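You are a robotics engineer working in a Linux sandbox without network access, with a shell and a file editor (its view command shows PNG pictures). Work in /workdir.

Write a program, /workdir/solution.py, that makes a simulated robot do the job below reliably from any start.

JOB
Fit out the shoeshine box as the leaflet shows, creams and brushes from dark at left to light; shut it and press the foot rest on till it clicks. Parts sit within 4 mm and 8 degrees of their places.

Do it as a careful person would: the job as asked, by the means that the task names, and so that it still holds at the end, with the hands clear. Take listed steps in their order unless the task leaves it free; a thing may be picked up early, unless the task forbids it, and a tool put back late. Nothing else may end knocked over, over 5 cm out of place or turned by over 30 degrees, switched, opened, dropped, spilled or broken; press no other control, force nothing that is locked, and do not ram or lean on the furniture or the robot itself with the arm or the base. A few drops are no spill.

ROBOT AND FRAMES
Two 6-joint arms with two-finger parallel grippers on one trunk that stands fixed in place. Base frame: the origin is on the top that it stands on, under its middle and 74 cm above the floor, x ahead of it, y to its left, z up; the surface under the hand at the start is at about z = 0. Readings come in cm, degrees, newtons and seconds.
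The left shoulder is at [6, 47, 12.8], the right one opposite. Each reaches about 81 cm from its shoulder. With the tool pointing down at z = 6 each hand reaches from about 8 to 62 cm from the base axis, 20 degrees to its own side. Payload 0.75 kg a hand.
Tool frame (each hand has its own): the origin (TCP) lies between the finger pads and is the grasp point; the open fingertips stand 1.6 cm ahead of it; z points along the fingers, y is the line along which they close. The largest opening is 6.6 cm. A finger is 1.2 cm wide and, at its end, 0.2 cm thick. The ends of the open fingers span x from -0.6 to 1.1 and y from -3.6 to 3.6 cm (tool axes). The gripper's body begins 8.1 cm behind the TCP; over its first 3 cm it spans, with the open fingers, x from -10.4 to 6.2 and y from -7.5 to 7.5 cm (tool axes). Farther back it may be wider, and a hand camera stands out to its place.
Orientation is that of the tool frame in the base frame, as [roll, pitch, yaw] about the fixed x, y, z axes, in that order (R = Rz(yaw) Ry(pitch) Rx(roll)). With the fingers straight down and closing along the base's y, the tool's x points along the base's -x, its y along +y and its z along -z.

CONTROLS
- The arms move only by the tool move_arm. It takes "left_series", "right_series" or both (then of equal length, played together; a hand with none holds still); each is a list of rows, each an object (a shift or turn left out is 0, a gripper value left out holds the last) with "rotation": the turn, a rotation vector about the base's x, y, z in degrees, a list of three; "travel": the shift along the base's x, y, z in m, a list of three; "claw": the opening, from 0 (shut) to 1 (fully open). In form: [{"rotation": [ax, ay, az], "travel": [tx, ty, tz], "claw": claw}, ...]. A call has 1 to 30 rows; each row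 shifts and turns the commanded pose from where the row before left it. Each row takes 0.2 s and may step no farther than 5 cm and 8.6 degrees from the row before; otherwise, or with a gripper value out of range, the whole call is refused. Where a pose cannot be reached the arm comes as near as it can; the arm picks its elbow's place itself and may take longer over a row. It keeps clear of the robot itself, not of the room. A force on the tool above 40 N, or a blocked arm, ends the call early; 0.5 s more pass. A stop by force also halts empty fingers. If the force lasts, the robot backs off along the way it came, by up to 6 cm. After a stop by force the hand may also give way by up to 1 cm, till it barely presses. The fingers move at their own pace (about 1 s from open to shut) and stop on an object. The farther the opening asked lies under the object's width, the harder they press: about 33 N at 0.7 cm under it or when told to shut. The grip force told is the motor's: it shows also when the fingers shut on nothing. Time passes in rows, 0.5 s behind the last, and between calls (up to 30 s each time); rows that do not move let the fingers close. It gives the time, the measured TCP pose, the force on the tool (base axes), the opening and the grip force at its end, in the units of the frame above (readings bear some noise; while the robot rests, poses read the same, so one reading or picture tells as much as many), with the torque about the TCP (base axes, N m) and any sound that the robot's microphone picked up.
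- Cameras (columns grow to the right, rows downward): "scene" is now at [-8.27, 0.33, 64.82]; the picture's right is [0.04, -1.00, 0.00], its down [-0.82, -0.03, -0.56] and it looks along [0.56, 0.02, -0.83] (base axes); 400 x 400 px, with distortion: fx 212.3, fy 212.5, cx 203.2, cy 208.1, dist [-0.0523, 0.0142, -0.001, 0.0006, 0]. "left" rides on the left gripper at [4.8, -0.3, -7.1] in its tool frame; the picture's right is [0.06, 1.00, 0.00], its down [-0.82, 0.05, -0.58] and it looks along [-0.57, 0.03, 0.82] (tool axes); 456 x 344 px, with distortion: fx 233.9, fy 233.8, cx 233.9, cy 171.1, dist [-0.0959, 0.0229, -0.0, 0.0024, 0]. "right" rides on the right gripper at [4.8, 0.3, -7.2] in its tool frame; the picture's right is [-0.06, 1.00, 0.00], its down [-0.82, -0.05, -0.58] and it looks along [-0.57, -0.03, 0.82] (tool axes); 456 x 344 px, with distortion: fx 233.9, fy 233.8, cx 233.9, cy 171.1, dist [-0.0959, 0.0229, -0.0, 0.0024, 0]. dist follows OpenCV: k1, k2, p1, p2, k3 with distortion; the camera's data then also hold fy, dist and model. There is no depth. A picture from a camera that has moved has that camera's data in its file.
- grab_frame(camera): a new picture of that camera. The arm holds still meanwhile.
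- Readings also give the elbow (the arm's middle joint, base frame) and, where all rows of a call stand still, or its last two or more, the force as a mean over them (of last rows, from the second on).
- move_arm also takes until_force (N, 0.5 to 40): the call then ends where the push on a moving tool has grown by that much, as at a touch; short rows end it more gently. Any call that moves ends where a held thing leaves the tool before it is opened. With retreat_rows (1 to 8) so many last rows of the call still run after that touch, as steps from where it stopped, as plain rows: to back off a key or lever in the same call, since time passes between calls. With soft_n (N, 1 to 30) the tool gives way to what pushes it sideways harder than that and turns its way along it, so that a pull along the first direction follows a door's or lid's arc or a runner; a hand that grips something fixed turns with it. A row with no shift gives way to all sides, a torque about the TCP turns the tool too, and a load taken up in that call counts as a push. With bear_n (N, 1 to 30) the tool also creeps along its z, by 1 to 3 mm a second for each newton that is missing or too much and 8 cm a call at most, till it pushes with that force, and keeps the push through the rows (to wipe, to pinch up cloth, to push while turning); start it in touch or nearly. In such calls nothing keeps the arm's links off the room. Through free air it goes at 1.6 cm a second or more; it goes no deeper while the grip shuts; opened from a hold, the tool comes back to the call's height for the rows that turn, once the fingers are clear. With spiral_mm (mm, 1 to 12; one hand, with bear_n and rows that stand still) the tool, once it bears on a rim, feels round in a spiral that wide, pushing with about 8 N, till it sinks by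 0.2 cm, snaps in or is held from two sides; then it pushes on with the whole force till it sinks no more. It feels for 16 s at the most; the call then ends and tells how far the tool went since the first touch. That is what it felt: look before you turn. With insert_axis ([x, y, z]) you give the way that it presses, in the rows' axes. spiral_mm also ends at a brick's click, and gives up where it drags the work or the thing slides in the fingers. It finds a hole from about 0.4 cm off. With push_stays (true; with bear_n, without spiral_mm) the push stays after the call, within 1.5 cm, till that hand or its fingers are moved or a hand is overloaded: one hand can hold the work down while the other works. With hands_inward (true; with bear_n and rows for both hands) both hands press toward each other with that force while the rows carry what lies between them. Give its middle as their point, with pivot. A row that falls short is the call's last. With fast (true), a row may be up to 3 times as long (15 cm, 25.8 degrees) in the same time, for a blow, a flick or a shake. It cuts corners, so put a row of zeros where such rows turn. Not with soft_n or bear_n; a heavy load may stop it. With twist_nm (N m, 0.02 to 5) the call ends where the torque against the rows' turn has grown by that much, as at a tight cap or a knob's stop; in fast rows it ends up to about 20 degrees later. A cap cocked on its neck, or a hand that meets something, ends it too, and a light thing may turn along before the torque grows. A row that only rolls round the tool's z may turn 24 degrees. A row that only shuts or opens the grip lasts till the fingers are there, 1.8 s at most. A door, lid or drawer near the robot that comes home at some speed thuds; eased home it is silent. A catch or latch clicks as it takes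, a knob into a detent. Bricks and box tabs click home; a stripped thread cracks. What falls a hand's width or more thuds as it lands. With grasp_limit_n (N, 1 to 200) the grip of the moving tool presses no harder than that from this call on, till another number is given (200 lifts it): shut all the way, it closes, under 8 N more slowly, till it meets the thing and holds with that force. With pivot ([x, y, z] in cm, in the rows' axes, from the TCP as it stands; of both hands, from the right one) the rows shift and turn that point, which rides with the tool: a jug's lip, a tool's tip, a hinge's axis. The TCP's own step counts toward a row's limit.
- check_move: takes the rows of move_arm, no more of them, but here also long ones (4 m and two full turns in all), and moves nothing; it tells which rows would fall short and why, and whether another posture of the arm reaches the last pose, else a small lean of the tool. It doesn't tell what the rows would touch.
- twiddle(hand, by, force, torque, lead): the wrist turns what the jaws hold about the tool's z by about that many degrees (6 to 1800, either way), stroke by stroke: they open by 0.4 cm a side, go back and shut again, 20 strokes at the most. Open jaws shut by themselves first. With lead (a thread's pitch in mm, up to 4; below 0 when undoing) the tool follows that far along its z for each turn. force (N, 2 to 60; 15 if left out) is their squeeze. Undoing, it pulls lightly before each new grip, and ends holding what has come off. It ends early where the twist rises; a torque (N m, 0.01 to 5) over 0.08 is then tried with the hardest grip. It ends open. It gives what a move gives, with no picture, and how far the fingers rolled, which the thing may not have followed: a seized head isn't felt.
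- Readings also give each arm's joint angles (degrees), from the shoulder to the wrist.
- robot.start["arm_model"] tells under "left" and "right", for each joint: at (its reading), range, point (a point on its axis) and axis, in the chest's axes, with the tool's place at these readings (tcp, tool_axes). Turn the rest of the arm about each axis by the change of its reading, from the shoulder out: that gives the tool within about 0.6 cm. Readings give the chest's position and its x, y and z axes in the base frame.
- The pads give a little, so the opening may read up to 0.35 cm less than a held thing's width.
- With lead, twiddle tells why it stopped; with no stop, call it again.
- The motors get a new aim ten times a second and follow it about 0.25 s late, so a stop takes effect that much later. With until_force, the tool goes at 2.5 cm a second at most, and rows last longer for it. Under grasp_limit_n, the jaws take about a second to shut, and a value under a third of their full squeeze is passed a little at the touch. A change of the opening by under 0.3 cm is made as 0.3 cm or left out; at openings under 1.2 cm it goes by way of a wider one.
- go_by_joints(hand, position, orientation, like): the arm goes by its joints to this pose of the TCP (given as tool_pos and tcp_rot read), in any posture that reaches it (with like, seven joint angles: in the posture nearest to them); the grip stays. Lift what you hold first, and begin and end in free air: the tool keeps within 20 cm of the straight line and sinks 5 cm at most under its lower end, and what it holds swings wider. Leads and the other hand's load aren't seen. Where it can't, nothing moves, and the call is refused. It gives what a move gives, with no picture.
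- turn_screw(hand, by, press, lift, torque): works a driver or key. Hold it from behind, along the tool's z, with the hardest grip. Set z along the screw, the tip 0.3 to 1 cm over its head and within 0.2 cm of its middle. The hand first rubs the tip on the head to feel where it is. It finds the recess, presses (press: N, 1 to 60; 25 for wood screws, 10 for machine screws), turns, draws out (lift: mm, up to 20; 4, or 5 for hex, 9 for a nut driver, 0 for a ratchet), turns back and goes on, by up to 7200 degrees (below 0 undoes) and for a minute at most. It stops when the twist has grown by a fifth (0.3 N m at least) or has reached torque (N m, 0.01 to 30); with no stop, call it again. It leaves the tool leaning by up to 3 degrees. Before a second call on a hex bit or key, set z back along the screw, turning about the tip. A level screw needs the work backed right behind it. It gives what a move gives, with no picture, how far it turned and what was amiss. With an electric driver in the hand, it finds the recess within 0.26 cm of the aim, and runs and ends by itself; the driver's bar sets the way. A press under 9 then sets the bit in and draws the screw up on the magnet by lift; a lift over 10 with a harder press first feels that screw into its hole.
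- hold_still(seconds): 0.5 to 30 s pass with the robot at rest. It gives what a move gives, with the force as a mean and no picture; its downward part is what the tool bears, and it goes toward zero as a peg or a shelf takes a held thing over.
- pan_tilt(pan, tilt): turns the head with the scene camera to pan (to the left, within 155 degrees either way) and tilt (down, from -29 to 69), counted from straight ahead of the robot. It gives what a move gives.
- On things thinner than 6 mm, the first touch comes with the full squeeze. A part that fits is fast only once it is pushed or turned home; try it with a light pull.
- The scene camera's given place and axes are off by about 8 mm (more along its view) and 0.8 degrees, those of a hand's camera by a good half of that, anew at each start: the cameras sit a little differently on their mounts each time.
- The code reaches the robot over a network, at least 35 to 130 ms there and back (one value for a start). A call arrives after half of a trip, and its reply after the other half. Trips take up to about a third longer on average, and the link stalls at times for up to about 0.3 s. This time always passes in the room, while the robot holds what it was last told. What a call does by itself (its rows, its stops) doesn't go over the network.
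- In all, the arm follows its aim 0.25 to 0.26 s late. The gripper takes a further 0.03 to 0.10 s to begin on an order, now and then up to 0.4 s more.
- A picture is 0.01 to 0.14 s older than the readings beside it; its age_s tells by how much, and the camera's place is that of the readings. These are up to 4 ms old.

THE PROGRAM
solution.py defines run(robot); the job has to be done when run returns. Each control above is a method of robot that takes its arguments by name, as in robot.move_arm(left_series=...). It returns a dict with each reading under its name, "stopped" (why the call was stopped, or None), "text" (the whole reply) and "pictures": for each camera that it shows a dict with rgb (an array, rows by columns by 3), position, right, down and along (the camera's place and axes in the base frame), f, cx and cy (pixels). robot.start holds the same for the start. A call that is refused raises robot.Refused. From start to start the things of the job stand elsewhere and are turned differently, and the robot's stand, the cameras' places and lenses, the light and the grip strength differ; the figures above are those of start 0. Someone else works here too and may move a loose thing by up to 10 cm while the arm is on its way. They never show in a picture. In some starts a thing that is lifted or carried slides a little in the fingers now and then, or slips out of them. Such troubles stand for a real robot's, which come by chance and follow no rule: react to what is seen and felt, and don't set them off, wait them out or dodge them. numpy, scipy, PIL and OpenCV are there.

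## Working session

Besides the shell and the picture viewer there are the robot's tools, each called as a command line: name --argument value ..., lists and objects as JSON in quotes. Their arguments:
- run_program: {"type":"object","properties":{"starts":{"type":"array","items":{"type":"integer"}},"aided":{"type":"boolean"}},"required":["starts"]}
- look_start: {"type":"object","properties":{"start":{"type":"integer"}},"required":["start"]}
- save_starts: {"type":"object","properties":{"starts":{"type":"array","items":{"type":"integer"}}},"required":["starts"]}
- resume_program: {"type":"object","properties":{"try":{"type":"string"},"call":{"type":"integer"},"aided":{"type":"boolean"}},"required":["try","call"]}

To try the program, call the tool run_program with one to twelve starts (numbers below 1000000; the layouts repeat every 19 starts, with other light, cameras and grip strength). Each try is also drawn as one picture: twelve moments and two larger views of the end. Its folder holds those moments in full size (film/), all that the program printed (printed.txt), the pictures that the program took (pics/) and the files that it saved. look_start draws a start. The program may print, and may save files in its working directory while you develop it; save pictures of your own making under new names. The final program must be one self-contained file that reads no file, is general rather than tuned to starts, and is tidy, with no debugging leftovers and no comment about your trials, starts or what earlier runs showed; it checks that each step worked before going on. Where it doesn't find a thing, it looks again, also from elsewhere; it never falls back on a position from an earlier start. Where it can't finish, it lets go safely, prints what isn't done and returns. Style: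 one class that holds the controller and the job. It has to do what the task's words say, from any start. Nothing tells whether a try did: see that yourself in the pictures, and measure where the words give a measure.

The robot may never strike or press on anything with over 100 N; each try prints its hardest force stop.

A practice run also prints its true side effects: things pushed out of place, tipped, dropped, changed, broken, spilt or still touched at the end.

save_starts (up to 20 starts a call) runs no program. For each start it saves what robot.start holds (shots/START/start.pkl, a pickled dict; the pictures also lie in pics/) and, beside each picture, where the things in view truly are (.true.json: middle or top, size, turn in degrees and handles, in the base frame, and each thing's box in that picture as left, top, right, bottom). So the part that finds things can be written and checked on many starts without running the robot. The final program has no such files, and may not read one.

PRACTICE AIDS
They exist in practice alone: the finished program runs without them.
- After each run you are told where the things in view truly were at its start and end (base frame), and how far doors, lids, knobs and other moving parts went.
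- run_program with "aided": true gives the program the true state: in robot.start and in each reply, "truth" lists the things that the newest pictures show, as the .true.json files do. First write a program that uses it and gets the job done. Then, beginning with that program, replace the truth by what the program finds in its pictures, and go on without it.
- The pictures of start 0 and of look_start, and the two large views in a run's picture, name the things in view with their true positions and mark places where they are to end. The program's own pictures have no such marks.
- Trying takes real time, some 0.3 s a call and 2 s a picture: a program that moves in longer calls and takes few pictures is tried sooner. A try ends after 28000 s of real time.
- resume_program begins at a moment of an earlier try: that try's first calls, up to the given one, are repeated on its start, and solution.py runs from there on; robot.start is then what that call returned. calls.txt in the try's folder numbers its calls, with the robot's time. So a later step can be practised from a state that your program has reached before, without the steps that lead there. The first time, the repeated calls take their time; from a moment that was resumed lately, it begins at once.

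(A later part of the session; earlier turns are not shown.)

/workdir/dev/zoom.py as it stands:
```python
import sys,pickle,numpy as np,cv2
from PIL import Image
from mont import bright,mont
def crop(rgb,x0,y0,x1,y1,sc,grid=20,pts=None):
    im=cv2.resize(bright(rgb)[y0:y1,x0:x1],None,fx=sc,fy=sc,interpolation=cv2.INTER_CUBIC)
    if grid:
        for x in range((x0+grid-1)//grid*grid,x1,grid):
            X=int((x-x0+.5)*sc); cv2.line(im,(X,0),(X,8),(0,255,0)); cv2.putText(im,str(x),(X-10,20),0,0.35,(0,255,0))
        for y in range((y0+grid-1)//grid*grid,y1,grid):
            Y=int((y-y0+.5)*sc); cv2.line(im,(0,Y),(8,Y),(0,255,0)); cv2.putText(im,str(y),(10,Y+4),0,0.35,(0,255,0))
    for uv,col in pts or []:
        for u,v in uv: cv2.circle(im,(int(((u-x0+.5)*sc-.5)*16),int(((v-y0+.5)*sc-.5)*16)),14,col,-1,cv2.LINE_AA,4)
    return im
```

```bash
cd /workdir && cat src/f_job.py
```

```text
# ------------------------------------------------------------- the controller

PLAY = 0.7 * np.array([0.25, 0.85, 0.7, 0.2, 0.3, 0.25])  # how far friction holds each joint back
ARM_DOUBT = (1, 1, 1, 3, 3, 3, 1)  # the offsets of the six joints, and the sag
MOUNT_DOUBT = (0.28, 0.28, 0.4, 0.45, 0.45, 0.45)
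HEAD_DOUBT = (0.6, 0.6, 0.9, 0.7, 0.7, 0.7)
PARKED = np.array([0, -5, 72, 0, 85, 0])


def spread(doubt, frame=at()):
    """The covariance of small motions whose parts are independent in the given frame."""
    root = adjoint(frame) * np.array(doubt)
    return root @ root.T


def sag(arm, q):
    """How hard the hand's weight pulls on each joint."""
    heights = links(arm, q[..., None, :] + 0.01 * np.eye(7, 6, -1))[2][..., 2, 3]
    return (heights[..., :1] - heights[..., 1:]) / 0.01


def tool_reading(reply, name):
    rotation = Rotation.from_euler("xyz", reply[name + "_tcp_rot"], degrees=True)
    return pose(rotation.as_matrix(), reply[name + "_tool_pos"])


class ShoeshineJob:
    """Keeps track of the scene, moves the arms and works through the leaflet's steps."""

    def __init__(self, robot):
        self.robot, start = robot, robot.start
        self.covariance, self.nodes, self.things = np.zeros((0, 0)), [], []
        self.arms = [self.add_arm(name, start) for name in HANDS]
        self.arms[0].other, self.arms[1].other = self.arms[::-1]
        self.head = self.add_node(None, camera(start["pictures"]["scene"]).given, spread(HEAD_DOUBT), name="scene")
        self.add_thing("table", at(), np.zeros((6, 6)))

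    # ------------------------------------------------------------ the filter

    def extend(self, covariance):
        size = len(self.covariance)
        self.covariance = block_diag(self.covariance, covariance)
        return slice(size, len(self.covariance))

    def add_node(self, parent, local, covariance, **fields):
        """A frame whose uncertain pose is given in its parent's frame."""
        node = SimpleNamespace(parent=parent, local=local, index=self.extend(covariance), **fields)
        self.nodes.append(node)
        return node

    def add_thing(self, kind, local, covariance, parent=None, body=None):
        thing = self.add_node(parent, local, covariance, kind=kind, body=body or SHAPES[kind], step=None, missed=0)
        self.things.append(thing)
        return thing

    def add_arm(self, name, start):
        arm = arm_geometry(start["arm_model"][name], np.array(start["chest position"]))
        arm.name, arm.held, arm.width = name, None, start[name + "_gripper_width"]
        arm.index, arm.errors = self.extend(np.diag(np.square(ARM_DOUBT))), np.zeros(7)
        arm.reading = arm.command = solve(arm, tool_reading(start, name))
        arm.lead, arm.side = np.zeros(6), np.zeros(6)
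        arm.lens = camera(start["pictures"][name])
        arm.mount = inv(tool_reading(start, name)) @ arm.lens.given
        arm.eye = self.add_node(arm, arm.mount, spread(MOUNT_DOUBT), name=name)
        self.refresh(arm)
        return arm

    def offsets(self, arm, q):
        return arm.errors[:6] + arm.errors[6] * sag(arm, q)

    def refresh(self, arm):
        """Where the arm truly is, and how that depends on its errors."""
        arm.angles = arm.reading + self.offsets(arm, arm.reading)
        arm.upper_pose, arm.fore_pose, arm.pose = links(arm, arm.angles)
        moved = links(arm, arm.angles + 0.001 * np.eye(6))[2] @ inv(arm.pose)
        rates = np.array([twist(T) for T in moved]).T / 0.001
        arm.slopes = np.c_[rates, rates @ sag(arm, arm.reading)]

    def note(self, arm, tool):
        """Take in a new reading of the tool's pose; the offsets drift as the joints move."""
        reading = solve(arm, tool)
        drift = 0.12 ** 2 * np.minimum(norm(reading - arm.reading) / 60, 1) * np.array([0.3, 0.5, 0.5, 1, 1, 1, 0.1])
        self.covariance[arm.index, arm.index] += np.diag(drift)
        arm.reading = reading
        self.refresh(arm)

    def place_of(self, node):
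        if node is None:
            return at()
        return node.pose if hasattr(node, "eye") else self.place_of(node.parent) @ node.local

    def slopes(self, node):
        """How a frame moves, in the base frame, with the filter's errors."""
        if node is None:
            return np.zeros((6, len(self.covariance)))
        is_arm = hasattr(node, "eye")
        H = self.slopes(None if is_arm else node.parent)
        H[:, node.index] = node.slopes if is_arm else adjoint(self.place_of(node))
        return H

    def relative_slopes(self, node, other):
        return adjoint(inv(self.place_of(node))) @ (self.slopes(node) - self.slopes(other))

    def reset(self, thing, parent, local, covariance):
        thing.parent, thing.local, thing.missed = parent, local, 0
        self.covariance[thing.index] = self.covariance[:, thing.index] = 0
        self.covariance[thing.index, thing.index] = covariance

    def loosen(self, thing, covariance):
        self.covariance[thing.index, thing.index] += covariance

    def update(self, H, fit):
        gain = self.covariance @ H.T @ np.linalg.inv(fit.root).T
        self.covariance -= gain @ (np.eye(6) - np.linalg.inv(np.eye(6) + fit.information)) @ gain.T
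        change = gain @ fit.u
        for node in self.nodes:
            node.local = node.local @ motion(change[node.index])
        for arm in self.arms:
            arm.errors = arm.errors + change[arm.index]
            self.refresh(arm)

    # ---------------------------------------------------------------- seeing

    def bodies(self, *without):
        return [(t.body, self.place_of(t)) for t in self.things if all(t is not w for w in without)]

    def arm_bodies(self, arm, grown=0.0):
        return [(fingers_shape(round(arm.width, 1), grown), arm.pose), (link_shape(PALM, 3 * grown), arm.pose),
                (link_shape(FOREARM, 6 * grown), arm.fore_pose), (link_shape(UPPER_ARM, 6 * grown), arm.upper_pose)]

    def scenery(self, eye, *without):
        """All that a camera may see, in its own frame."""
        items, W = self.bodies(*without), inv(self.place_of(eye))
        for arm in self.arms:
            items += self.arm_bodies(arm, 0.06)[:1] if arm.eye is eye else self.arm_bodies(arm, 0.25)
        return [(body, W @ T) for body, T in items]

    def measure(self, cam, eye, node, others):
        """Fit a thing to a picture, and let the filter learn from a good fit."""
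        T, H = inv(self.place_of(eye)) @ self.place_of(node), self.relative_slopes(node, eye)
        blur = 0.012 + 0.0012 * norm(apply(T, node.body.centre)[0])
        noise = spread([blur] * 3 + [np.degrees(blur / norm(node.body.half))] * 3, at(*node.body.centre))
        fit = align(cam, node.body, T, H @ self.covariance @ H.T + noise, others)
        if fit and fit.quality > 0.33 and fit.u @ fit.u < 25:
            self.update(H, fit)
        return fit

    def look(self, eye, last=None):
        """Take a picture and measure all things in it, the surest first."""
        cam = camera(self.robot.grab_frame(camera=eye.name)["pictures"][eye.name])
        if eye.parent:
            self.note(eye.parent, cam.given @ inv(eye.parent.mount))
        for thing in sorted(self.things[1:], key=lambda t: (t is last, t.kind != "box", -norm(t.body.half))):
            thing.fit = self.measure(cam, eye, thing, self.scenery(eye, thing))
        return cam

    def check_mount(self, arm, cam):
        """The open fingers show where the camera sits on the hand."""
        fingers = SimpleNamespace(parent=arm, local=at(), body=fingers_shape(round(arm.width, 2), sections=2))
        H = -adjoint(inv(arm.pose)) @ (self.slopes(arm.eye) - self.slopes(arm))
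        fit = align(cam, fingers.body, inv(arm.eye.local), H @ self.covariance @ H.T + spread([0.02] * 3 + [0.1] * 3), [])
        if fit and fit.quality > 0.3:
            self.update(H, fit)
        return fit

    # ---------------------------------------------------------------- moving

    def call(self, arm, rows, **options):
        """One call of move_arm; a call that ends early leaves the commanded pose unknown."""
        reply = self.robot.move_arm(**{arm.name + "_series": rows}, **options)
        for each in self.arms:
            self.note(each, tool_reading(reply, each.name))
            each.width = reply[each.name + "_gripper_width"]
        if reply["stopped"] or "reach" in reply["text"]:
            arm.command, arm.side = arm.reading + arm.lead, np.zeros(6)
            raise RuntimeError(f"the {arm.name} arm was stopped: {reply['stopped'] or 'out of reach'}")
        return reply

    def send(self, arm, commands):
        """Play commanded joint angles as rows of shifts and turns."""
        rows, before = [], links(arm, arm.command)[2]
        for T in links(arm, np.clip(commands, LOWEST - 5, HIGHEST + 3))[2]:
            travel, rotation = T[:3, 3] - before[:3, 3], twist(T @ inv(before))[3:]
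            count = int(max(norm(travel) / 4.8, norm(rotation) / 8.4)) + 1
            rows += [{"travel": (travel / count / 100).tolist(), "rotation": (rotation / count).tolist()}] * count
            before = T
        arm.command = solve(arm, before)
        for first in range(0, len(rows), 30):
            self.call(arm, rows[first:first + 30])

    def drive(self, arm, path, pace):
        """Follow true joint angles, leading each joint by its friction and its sag."""
        tools = links(arm, path)[2]
        turns = Rotation.from_matrix(tools[1:, :3, :3] @ np.swapaxes(tools[:-1, :3, :3], 1, 2)).magnitude()
        efforts = np.maximum(norm(np.diff(tools[:, :3, 3], axis=0)), np.degrees(turns) / 1.8) / pace
        time = np.linspace(0, 1, int(efforts.sum()) + 3)[1:]
        path = resample(path, efforts, time - 0.05 * np.sin(2 * np.pi * time))
        path = path - self.offsets(arm, path)
        commands, anchor, far = [], arm.reading, norm(path[-1] - arm.reading) > 5
        for q in path:
            moves = np.abs(q - anchor) > 0.1
            arm.side, anchor = np.where(moves, np.sign(q - anchor), arm.side), np.where(moves, q, anchor)
            commands.append(q + arm.lead + arm.side * PLAY)
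        self.send(arm, commands + commands[-1:] * int(far))
        arm.lead = np.clip(arm.lead + (1 if far else 0.7) * (path[-1] - arm.reading), -3.5, 3.5)

    def glide(self, arm, target, pace=1.0):
        """Move the tool straight to a pose."""
        rotation, travel = twist(target @ inv(arm.pose))[3:], target[:3, 3] - arm.pose[:3, 3]
        shares = np.linspace(0, 1, 12)[:, None]
        turns = Rotation.from_rotvec(shares * rotation, degrees=True).as_matrix()
        path = solve(arm, pose(turns @ arm.pose[:3, :3], arm.pose[:3, 3] + shares * travel))
        if (path < LOWEST - 5).any() or (path > HIGHEST + 3).any() or np.abs(np.diff(path, axis=0)).max() > 20:
            raise RuntimeError(f"the {arm.name} arm cannot move straight there")
        self.drive(arm, path, pace)

    def nudge(self, arm, step):
        """Shift the commanded pose a little; a reversal of the waist needs an extra push."""
        across = turn(2, arm.angles[0])[:, 1]
        if abs(step @ across) > 0.04:
            step = step + 0.2 * across * (np.sign(step @ across) - arm.side[0])
        shares = np.linspace(0, 1, int(norm(step) / 0.55) + 2)[1:, None]
        commands = solve(arm, shifted(links(arm, arm.command)[2], shares * step))
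        arm.side = np.clip(arm.side + (commands[-1] - arm.command) / PLAY, -1, 1)
        self.send(arm, commands)

    def load(self, arm):
        """The balls of the fingers and of what they hold, in the tool frame."""
        balls = finger_balls(arm.width)[::2]
        if arm.held:
            points = arm.held.body.samples[:, 0]
            points = apply(arm.held.local, points[::max(1, len(points) // 120)])
            balls = np.r_[balls, np.c_[points, np.zeros(len(points))]]
        return balls

    def obstacles(self, arm, *without):
        """What an arm has to keep clear of when it travels."""
        return self.bodies(arm.held, *without) + self.arm_bodies(arm.other)

    def travel(self, arm, goal):
        """Go to true joint angles, lifting the arm on the way as far as it needs."""
        lifts = np.outer((0, 5, 11, 19, 32), np.eye(6)[1])
        for attempt in range(2):
            routes = np.array([(arm.angles, arm.angles - a, goal - b, goal) for a in lifts for b in lifts])
            route = best_route(arm, routes, self.load(arm), self.obstacles(arm))
            if route is not None:
                lengths = norm(np.diff(route, axis=0) * LEVERS)
                return self.drive(arm, resample(route, lengths, np.linspace(0, 1, 120)), 3.0)
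        raise RuntimeError(f"no free way for the {arm.name} arm")

    def park(self, arm):
        goal = PARKED * (1, 1, 1, 0, 1, 0) + np.clip(arm.angles, -60, 60) * (0, 0, 0, 0.5, 0, 1)
        if norm((goal - arm.angles)[:3]) > 8:
            self.travel(arm, goal)

    def set_opening(self, arm, width):
        if width == 0 or abs(width - arm.width) > 0.2:
            self.call(arm, [{"claw": min(width / WIDEST, 1.0)}])

    def opening_for(self, tool, width, obstacles):
        """The widest useful opening around a part that leaves the fingers some room."""
        spares = np.array([2.0, 1.5, 1.1, 0.8, 0.5])
        openings = np.clip(width + spares, 1.25, WIDEST)
        room = clearance(obstacles[2:], tool, finger_balls(openings), 2)
        return openings[np.argmax(np.minimum(spares / 2, room) + 0.01 * spares)]

    # ---------------------------------------------------------------- skills

    def seat_of(self, step):
        _, support, place = STEPS[step]
        return self.place_of(self.thing(support)) @ place

    def thing(self, kind):
        return next(t for t in self.things if t.kind == kind)

    def rise_for(self, step):
        """How high over its seat a part is clear of the box."""
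        kind, _, place = STEPS[step]
        inside = place[2, 3] < 1 and abs(place[1, 3]) < 12
        return 2.2 + (7.4 - place[2, 3] if inside else HANDLING[kind].gates[0])

    def placing(self, arm, thing, step, grips, widths):
        return placing_cost(arm, thing.kind, self.seat_of(step), self.rise_for(step), grips, widths, self.bodies(thing))

    def way_costs(self, thing, step, starts):
        """For each arm and grasp: the cost of starting with it and getting the part to its seat."""
        table = grasps(thing.kind)
        latest = [self.placing(arm, thing, step, table.poses, table.widths)[0] + table.costs for arm in self.arms]
        totals = starts + np.tile(latest, len(HANDLING[thing.kind].turns))
        for passes in range(1, 4):
            if totals.min() < starts.min() + passes * HANDOVER_COST + 0.5:
                break
            latest = [relay_cost(thing.kind, costs) for costs in latest[::-1]]
            totals = np.minimum(totals, starts + np.tile(latest, len(HANDLING[thing.kind].turns)))
        if np.isinf(totals.min()):
            raise RuntimeError(f"no way to get the {thing.kind} to its place")
        return totals

    def plan_pick(self, thing, step):
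        """The arm and the grasp with which a part gets to its seat most easily."""
        table, T = all_grasps(thing.kind), self.place_of(thing)
        costs, tools = zip(*(picking_cost(arm, T @ table.poses, table.widths, self.bodies(thing), 3.2)
                             for arm in self.arms))
        totals = self.way_costs(thing, step, np.array(costs))
        side, k = np.unravel_index(totals.argmin(), totals.shape)
        return SimpleNamespace(cost=totals.min(), arm=self.arms[side], grip=table.poses[k], width=table.widths[k],
                               tool=inv(T) @ tools[side][k])

    def plan_handover(self, thing, step):
        """Where the other hand takes over the held part, and with which grasp."""
        table, giver, grip = all_grasps(thing.kind), thing.parent, inv(thing.local)
        sharing = sharing_cost(grip, giver.width, table.poses, table.widths)
        costs = self.way_costs(thing, step, np.array([sharing + (np.inf if arm is giver else 0)
                                                      for arm in self.arms])).min(0)
        places = apply(self.place_of(self.thing("box")), np.array(spots((-6, 1), (-8, 0, 8), (17, 22))))
        best = SimpleNamespace(cost=np.inf)
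        for k in varied(table.poses, costs, 20):
            if costs[k] + 0.7 < best.cost:
                extra, part = meeting(giver, grip, giver.other, table.poses[k], places, self.bodies(thing))
                if costs[k] + extra < best.cost:
                    best = SimpleNamespace(cost=costs[k] + extra, part=part, grip=table.poses[k], width=table.widths[k])
        if np.isinf(best.cost):
            raise RuntimeError(f"no way to hand over the {thing.kind}")
        return best

    def take_hold(self, arm, thing, grip, width, tool):
        """Bring the fingers around a part, shut them, and make sure that they hold it."""
        def aim(back):
            return backed(self.place_of(thing) @ tool, back)

        self.set_opening(arm, self.opening_for(aim(0), width, self.obstacles(arm, thing)))
        self.travel(arm, solve(arm, aim(STANDOFF)))
        for back in (STANDOFF / 2, 0):
            self.loosen(thing, spread((0.1, 0.1, 0.03, 0.3, 0.3, 0.8)))
            self.look(arm.eye, thing)
            self.glide(arm, aim(back))
        for _ in range(3):
            error = (apply(aim(0), PINCH) - apply(arm.pose, PINCH))[0]
            if norm(error) > 0.15:
                self.nudge(arm, 0.8 * error)
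        held = inv(arm.pose) @ self.place_of(thing)
        self.set_opening(arm, 0)
        if not max(width - 0.5, 0.05) < arm.width < width + 0.4:
            raise RuntimeError(f"the fingers missed the {thing.kind}")
        return held

    def attach(self, arm, thing, grip, held):
        """The pads have centred the part and turned it square to them."""
        pinch, closing = apply(held @ grip, PINCH)[0], (held @ grip)[:3, 1]
        square = motion(np.r_[0, 0, 0, np.degrees(np.cross(closing, Y))])
        local = shifted(square @ shifted(held, -pinch), pinch * (1, 0, 1))
        self.reset(thing, arm, local, spread((0.12, 0.05, 0.12, 1.5, 2, 1.2), inv(local) @ at(*PINCH)))
        arm.held, arm.grip_width = thing, arm.width

    def pick_up(self, thing, step):
        plan = self.plan_pick(thing, step)
        self.park(plan.arm.other)
        held = self.take_hold(plan.arm, thing, plan.grip, plan.width, plan.tool)
        self.attach(plan.arm, thing, plan.grip, held)
        self.glide(plan.arm, shifted(plan.arm.pose, 3.2 * Z))
        self.look(plan.arm.eye, thing)

    def carry(self, arm, target):
        """Bring the held part to a pose; it may slide in the fingers on the way."""
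        thing = arm.held
        self.travel(arm, solve(arm, target @ inv(thing.local)))
        self.loosen(thing, spread((0.2, 0.02, 0.2, 0.7, 2.5, 0.7), inv(thing.local) @ at(*PINCH)))

    def hand_over(self, thing, step):
        giver, taker = thing.parent, thing.parent.other
        way = self.plan_handover(thing, step)
        self.park(taker)
        self.carry(giver, way.part)
        self.look(giver.eye, thing)
        held = self.take_hold(taker, thing, way.grip, way.width, way.grip)
        self.set_opening(giver, max(giver.width + 1.3, 1.5))
        giver.held = None
        self.attach(taker, thing, way.grip, held)
        self.glide(giver, backed(giver.pose, STANDOFF))
        self.look(giver.eye, thing)
        self.park(giver)

    def watch_from(self, arm, thing, seat, heights):
        """Put the free hand where its camera tells most about a part on its way down."""
        worker = arm.other
        parts = [seat @ at(z=height) for height in heights]
        hands = [(body, T @ inv(thing.local)) for T in parts
                 for body in (fingers_shape(round(worker.width + 1, 1)), link_shape(PALM))]
        obstacles = self.obstacles(arm) + hands + [(thing.body, T) for T in parts]
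        tools = viewpoints(arm.eye.local, apply(parts[0], thing.body.centre * 0.5)[0],
                           norm(thing.body.half) * 0.6 + np.array([13, 17, 22]), (25, 40, 55, 68))
        cost = reach_cost(arm, [tools.reshape(-1, 4, 4)], WIDEST, obstacles, (2.5, 4.5)).reshape(tools.shape[:2])
        cost += 0.002 * norm(solve(arm, tools) - arm.angles)
        tools, cost = tools[np.arange(len(cost)), cost.argmin(1)], cost.min(1)
        scene = self.bodies(thing) + hands[:2]
        corners = apply(at(), thing.body.half * np.array([(1, 1, 0), (-1, 1, 0), (1, -1, 0), (-1, -1, 0)]))
        best = (np.inf, None)
        for k in varied(tools, cost, 30, 5):
            W = inv(tools[k] @ arm.eye.local)
            others = [(body, W @ T) for body, T in scene] + [(fingers_shape(WIDEST), inv(arm.eye.local))]
            edges = trace(arm.lens, thing.body, W @ parts[0], others)
            information = (edges.jacobian.T * np.minimum(edges.length * 0.02, 0.2)) @ edges.jacobian
            prior = spread((0.3, 0.1, 0.3, 1.5, 3, 1.5), inv(thing.local) @ at(*PINCH))
            doubt = np.linalg.inv(np.linalg.inv(prior) + information)
            slopes = np.vstack([adjoint(at(*-corner))[:3] for corner in corners])
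            best = min(best, (cost[k] + 15 * np.sqrt(np.trace(slopes @ doubt @ slopes.T) / 4), k))
        if best[1] is not None:
            self.set_opening(arm, WIDEST)
            self.travel(arm, solve(arm, tools[best[1]]))

    def look_with_both(self, arm, thing):
        self.look(arm.other.eye, thing)
        self.look(arm.eye, thing)

    def put_in(self, thing, step, release):
        """Lower the held part onto its seat through its gates, let go and draw back."""
        arm, rise, drop = thing.parent, self.rise_for(step), release[2, 3]
        gates = HANDLING[thing.kind].gates or (drop + 0.9,)

        def part(height):
            return self.seat_of(step) @ shifted(release, (height - drop) * Z)

        def error(height):
            return part(height)[:3, 3] - self.place_of(thing)[:3, 3]

        self.carry(arm, part(rise))
        self.watch_from(arm.other, thing, part(0), (gates[-1] + 1, drop, rise))
        for gate in gates:
            for attempt in range(4):
                self.look_with_both(arm, thing)
                self.glide(arm, part(gate + 1.8) @ inv(thing.local))
                self.glide(arm, part(gate + 1.2) @ inv(thing.local))
                self.nudge(arm, error(gate + 0.7) * (0.8, 0.8, 0.7))
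                self.look_with_both(arm, thing)
                for _ in range(7):
                    self.nudge(arm, error(gate + 0.4) * (0.8, 0.8, 0.5))
                    if norm(error(gate)[:2]) < 0.05:
                        break
                self.nudge(arm, error(max(gate - 0.9, drop - 0.3)) * (0, 0, 1))
                self.loosen(thing, spread((0.05, 0.02, 0.05, 0.5, 1, 0.5), inv(thing.local) @ at(*PINCH)))
                self.look_with_both(arm, thing)
                if error(max(gate - 0.45, drop + 0.25))[2] > 0:
                    break
                self.glide(arm, part(gate + 2.2) @ inv(thing.local))
        if error(drop)[2] < -0.2:
            self.nudge(arm, error(drop) * (0.5, 0.5, 1))
        self.let_go(arm, step, release)

    def let_go(self, arm, step, release):
        thing, (_, support, place) = arm.held, STEPS[step]
        self.set_opening(arm, self.opening_for(arm.pose, arm.width + 0.1, self.bodies(thing)))
        arm.held, thing.step = None, step
        seated = place @ at(yaw=np.degrees(np.arctan2(release[1, 0], release[0, 0])))
        self.reset(thing, self.thing(support), seated, spread((0.15, 0.15, 0.4, 1.5, 1.5, 1.5)))
        self.glide(arm, shifted(arm.pose, (self.rise_for(step) - release[2, 3]) * Z))
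        self.look_with_both(arm, thing)

    def do_step(self, step):
        kind = STEPS[step][0]
        thing = next(t for t in self.things if t.kind == kind and t.step is None)
        self.pick_up(thing, step)
        for _ in range(6):
            arm = thing.parent
            cost, release = self.placing(arm, thing, step, inv(thing.local)[None], np.array([arm.width + 0.1]))
            if np.isfinite(cost[0]):
                self.park(arm.other)
                return self.put_in(thing, step, release[0])
            self.hand_over(thing, step)

    def raise_arms(self):
        for arm in self.arms:
            raised = np.r_[arm.angles[0], PARKED[1:3], arm.angles[3:]]
            self.drive(arm, np.linspace(arm.angles, raised, 20), 3.0)
            self.drive(arm, np.linspace(arm.angles, PARKED, 20), 3.0)

    def run(self):
        self.raise_arms()
        self.survey()
        for step in range(len(STEPS)):
            self.do_step(step)


def run(robot):
    ShoeshineJob(robot).run()
```

```bash
cd /workdir && cat src/z_dev.py build.sh dev/dry.py dev/lib.py
```

```text
# DEV HOOKS
import pickle, time, traceback, os
np.set_printoptions(precision=2, suppress=True, linewidth=200)
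LAYOUT=[('board',50.5,3.85,0,0),('box',47,-.5,.9,0),('lid',50.5,-29.8,.9,90),('long divider',63,-1,.9,0),('short divider',39,21,.9,90),('short divider',39,26,.9,90),('short divider',39,31,.9,90),('black cream',49,30.5,.9,0),('brown cream',49,38.5,.9,0),('white cream',49,22.5,.9,0),('black brush',63.2,37.5,.9,0),('cream brush',56,37.5,.9,0),('dauber',56.5,21,.9,0),('dauber',56.5,27,.9,0),('shoe horn',39,39,.9,0),('foot rest',63.3,23.1,.9,0)]
J=ShoeshineJob
LOG=[]
def P(*a): print(*a)
def dev_survey(self):
    t=[t for t in self.robot.start['truth'] if 'leaflet' in t['name']][0]
    self.add_thing('leaflet',at(*t['centre'][:2],0,t['yaw']-90),spread((.3,.3,.05,.1,.1,.7)))
    for k,*v in LAYOUT:
        self.add_thing(k,at(*v),spread((.3,.3,.02,.05,.05,.5)))
        if k in STANDS: self.add_thing('stand',at(*v),spread((.3,.3,.02,.05,.05,.5)),body=STANDS[k])
    self.look(self.head)
    for arm in self.arms:
        s=1 if arm.name=='left' else -1
        for target in ((50,30*s,2),(47,8*s,4)):
            tools=viewpoints(arm.mount,np.array(target,float),(26,30),(10,25,40)).reshape(-1,4,4)
            c=reach_cost(arm,[tools],WIDEST,self.obstacles(arm),(4,7))+.003*norm(solve(arm,tools)-arm.angles)
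            self.travel(arm,solve(arm,tools[c.argmin()])); cam=self.look(arm.eye); f=self.check_mount(arm,cam)
            P('mount',f and round(f.quality,2),twist(inv(arm.mount)@arm.eye.local),'errors',arm.errors)
        self.park(arm)
class Spy:
    def __init__(s,r): s.r=r; s.start=r.start; s.Refused=r.Refused; s.n=0; s.last={}; s.pic=None; s.clock=0
    def __getattr__(s,k):
        def f(**kw):
            s.n+=1; r=getattr(s.r,k)(**kw); s.clock=r.get('clock',s.clock)
            if k=='grab_frame': s.pic=r
            else:
                s.last=r
                extra=[l for l in r['text'].split('\n') if not l.startswith(('clock','left_','right_','chest','head'))]
                if r['stopped'] or any(w in r['text'] for w in('sound','click','thud','reach')): P('  !!',s.n,r['stopped'],' | '.join(extra)[:400])
            return r
        return f
def wrap(name,after=None,before=None):
    old=getattr(J,name)
    def new(self,*a,**k):
        if before: before(self,*a,**k)
        r=old(self,*a,**k)
        if after: after(self,r,*a,**k)
        return r
    setattr(J,name,new)
def after_look(self,cam,eye,last=None):
    r=self.robot.pic
    LOG.append(dict(n=self.robot.n,eye=eye.name,C=self.place_of(eye),pic={k:v for k,v in r['pictures'][eye.name].items() if k!='rgb'},truth=r.get('truth'),last=last and last.kind,
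        things=[(t.kind,[k for k,v in {**SHAPES,**{'+'+k:v for k,v in STANDS.items()}}.items() if v is t.body][0],self.place_of(t),getattr(t,'fit',None) and (t.fit.quality,t.fit.amount,t.fit.u@t.fit.u)) for t in self.things],
        arms=[(a.angles,a.width,a.pose,a.fore_pose,a.upper_pose,a.errors,a.reading) for a in self.arms]))
    f=last and last.fit; b=self.thing('box').fit if any(t.kind=='box' for t in self.things) else None
    d=lambda f: f and 'q%.2f n%.0f u%.0f'%(f.quality,f.amount,f.u@f.u)
    P('  look',self.robot.n,eye.name,'box',d(b),'|',last and last.kind,d(f),'|',last and (twist(inv(self.seat_of(self.now))@self.place_of(last)) if norm(self.seat_of(self.now)[:3,3]-self.place_of(last)[:3,3])<12 else twist(self.place_of(last))))
def desc(T): return 'p%s z%s cam%s'%(T[:3,3].round(1),T[:3,2].round(2),T[:3,0].round(1))
wrap('look',after_look)
def before_step(self,step):
    self.now=step; P('STEP',step,STEPS[step][0],'call',self.robot.n,'clock',self.robot.clock,'cpu',round(time.process_time()))
    r=self.robot; self.robot=None
    names={id(v):k for k,v in {**SHAPES,**{'+'+k:v for k,v in STANDS.items()}}.items()}; B=[t.body for t in self.things]
    for t in self.things: t.body=names[id(t.body)]; t.fit=None
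    pickle.dump(self.__dict__,open('ckpt%d.pkl'%r.n,'wb'))
    for t,b in zip(self.things,B): t.body=b
    self.robot=r
wrap('do_step',before=before_step)
wrap('plan_pick',lambda s,r,th,st: P(' plan',r.arm.name,'%.2f'%r.cost,desc(s.place_of(th)@r.tool),solve(r.arm,s.place_of(th)@r.tool).round()))
wrap('attach',lambda s,r,arm,th,g,h: P(' holds',s.robot.n,arm.name,'width',arm.width,'miss',twist(h@g)))
wrap('put_in',before=lambda s,th,st,rel: P(' put',th.parent.name,twist(rel),desc(s.seat_of(st)@rel@inv(th.local)),solve(th.parent,s.seat_of(st)@rel@inv(th.local)).round()))
wrap('plan_handover',lambda s,r,th,st: P(' way %.2f'%r.cost,desc(inv(th.local)),'->',desc(r.grip),'at',twist(r.part).round()))
def after_move(tag):
    def f(s,r,arm,*a):
        if arm.held and norm(s.seat_of(s.now)[:3,3]-s.place_of(arm.held)[:3,3])<12:
            P('   ',tag,s.robot.n,twist(inv(s.seat_of(s.now))@s.place_of(arm.held)),'F',s.robot.last[arm.name+'_wrist_force'],arm.width)
    return f
wrap('nudge',after_move('nudge')); wrap('glide',after_move('glide'))
def run(robot):
    job=J(Spy(robot)); first=0
    try:
        if CKPT:
            r=job.robot; job.__dict__=pickle.load(open(CKPT,'rb')); job.robot=r; r.n=int(CKPT.split('ckpt')[-1][:-4]); first=job.now
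            for t in job.things: t.body=STANDS[t.body[1:]] if t.body[0]=='+' else SHAPES[t.body]
        else:
            job.now=0; job.raise_arms(); dev_survey(job)
        for step in range(first,LAST+1):
            if step not in SKIP: job.do_step(step)
    except Exception: traceback.print_exc(file=__import__('sys').stdout)
    pickle.dump(LOG,open('log.pkl','wb'))
#!/bin/bash
# build.sh [dev 'CKPT=None;LAST=13;SKIP=()']
cd /workdir; cat src/[a-y]_*.py > solution.py
if [ "$1" = dev ]; then echo "CKPT=None;LAST=13;SKIP=();$2" >> solution.py; cat src/z_dev.py >> solution.py; fi
python3 -m py_compile solution.py && wc -l solution.py
import sys,pickle,json,os,types,numpy as np
os.makedirs('/tmp/dry',exist_ok=True); os.chdir('/tmp/dry')
exec(compile(open('/workdir/solution.py').read(),'/workdir/solution.py','exec'))
class Fake:
    Refused=ValueError
    def __init__(s,n):
        s.start=pickle.load(open(f'/workdir/shots/{n}/start.pkl','rb')); s.start['truth']=json.load(open(f'/workdir/shots/{n}/pics/000_scene.true.json'))['things']
        s.T={h:tool_reading(s.start,h) for h in HANDS}; s.w={h:6.61 for h in HANDS}; s.t=0
    def move_arm(s,**k):
        for h in HANDS:
            for r in k.get(h+'_series',[]):
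                s.t+=.2; s.T[h]=pose(motion(np.r_[0,0,0,r.get('rotation',[0,0,0])])[:3,:3]@s.T[h][:3,:3],s.T[h][:3,3]+100*np.array(r.get('travel',[0,0,0])))
                if 'claw' in r: s.w[h]=r['claw']*6.61 or WID[0]
        s.t+=.5; o=dict(stopped=None,text='',clock=round(s.t))
        for h in HANDS: o.update({h+'_tcp_rot':Rotation.from_matrix(s.T[h][:3,:3]).as_euler('xyz',degrees=True),h+'_tool_pos':s.T[h][:3,3],h+'_gripper_width':s.w[h],h+'_wrist_force':[0,0,0]})
        return o
WID=[0]; PLAY=PLAY*0+1e-6
wrap('take_hold',before=lambda s,arm,th,g,w,t: WID.__setitem__(0,w))
J.look=lambda s,*a: None; J.check_mount=lambda s,*a: None
_P=P
def P(*a):
    if not a[0].startswith(('   ','mount',' holds')): _P(*a)
LAST=13
for n in sys.argv[1:]: print('START',n); run(Fake(int(n)))
import sys,pickle,json,time,glob,os
_src=''.join(open(f).read() for f in sorted(glob.glob('/workdir/src/[a-y]_*.py')))
open('/workdir/dev/_all.py','w').write(_src)
exec(compile(_src,'/workdir/dev/_all.py','exec'))
from zoom import crop
from mont import mont
np.set_printoptions(precision=2,suppress=True,linewidth=220)
def start(s): return pickle.load(open(f'/workdir/shots/{s}/start.pkl','rb'))
def truth(s): return json.load(open(f'/workdir/shots/{s}/pics/000_scene.true.json'))['things']
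LAYOUT=[('table',0,0,0,0),('board',50.5,3.85,0,0),('box',47,-.5,.9,0),('lid',50.5,-29.8,.9,90),('long divider',63,-1,.9,0),('short divider',39,21,.9,90),('short divider',39,26,.9,90),('short divider',39,31,.9,90),('black cream',49,30.5,.9,0),('brown cream',49,38.5,.9,0),('white cream',49,22.5,.9,0),('black brush',63.2,37.5,.9,0),('cream brush',56,37.5,.9,0),('dauber',56.5,21,.9,0),('dauber',56.5,27,.9,0),('shoe horn',39,39,.9,0),('foot rest',63.3,23.1,.9,0)]
def leaflet(s):
    t=[t for t in truth(s) if 'leaflet' in t['name']][0]; return at(*t['centre'][:2],0,t['yaw']-90)
def layout(s): return [(k,at(*v)) for k,*v in LAYOUT]+[('leaflet',leaflet(s))]
def draw(rgb,fits,box=None,sc=1):
    pts=[]
    for f in fits:
        if f is not None: e=f.edges; pts+=[(e.pixel[e.found>0.4],(0,255,0)),(e.pixel[e.found<=0.4],(255,0,255))]
    return crop(rgb,*(box or (0,0,rgb.shape[1],rgb.shape[0])),sc,0,pts)
```

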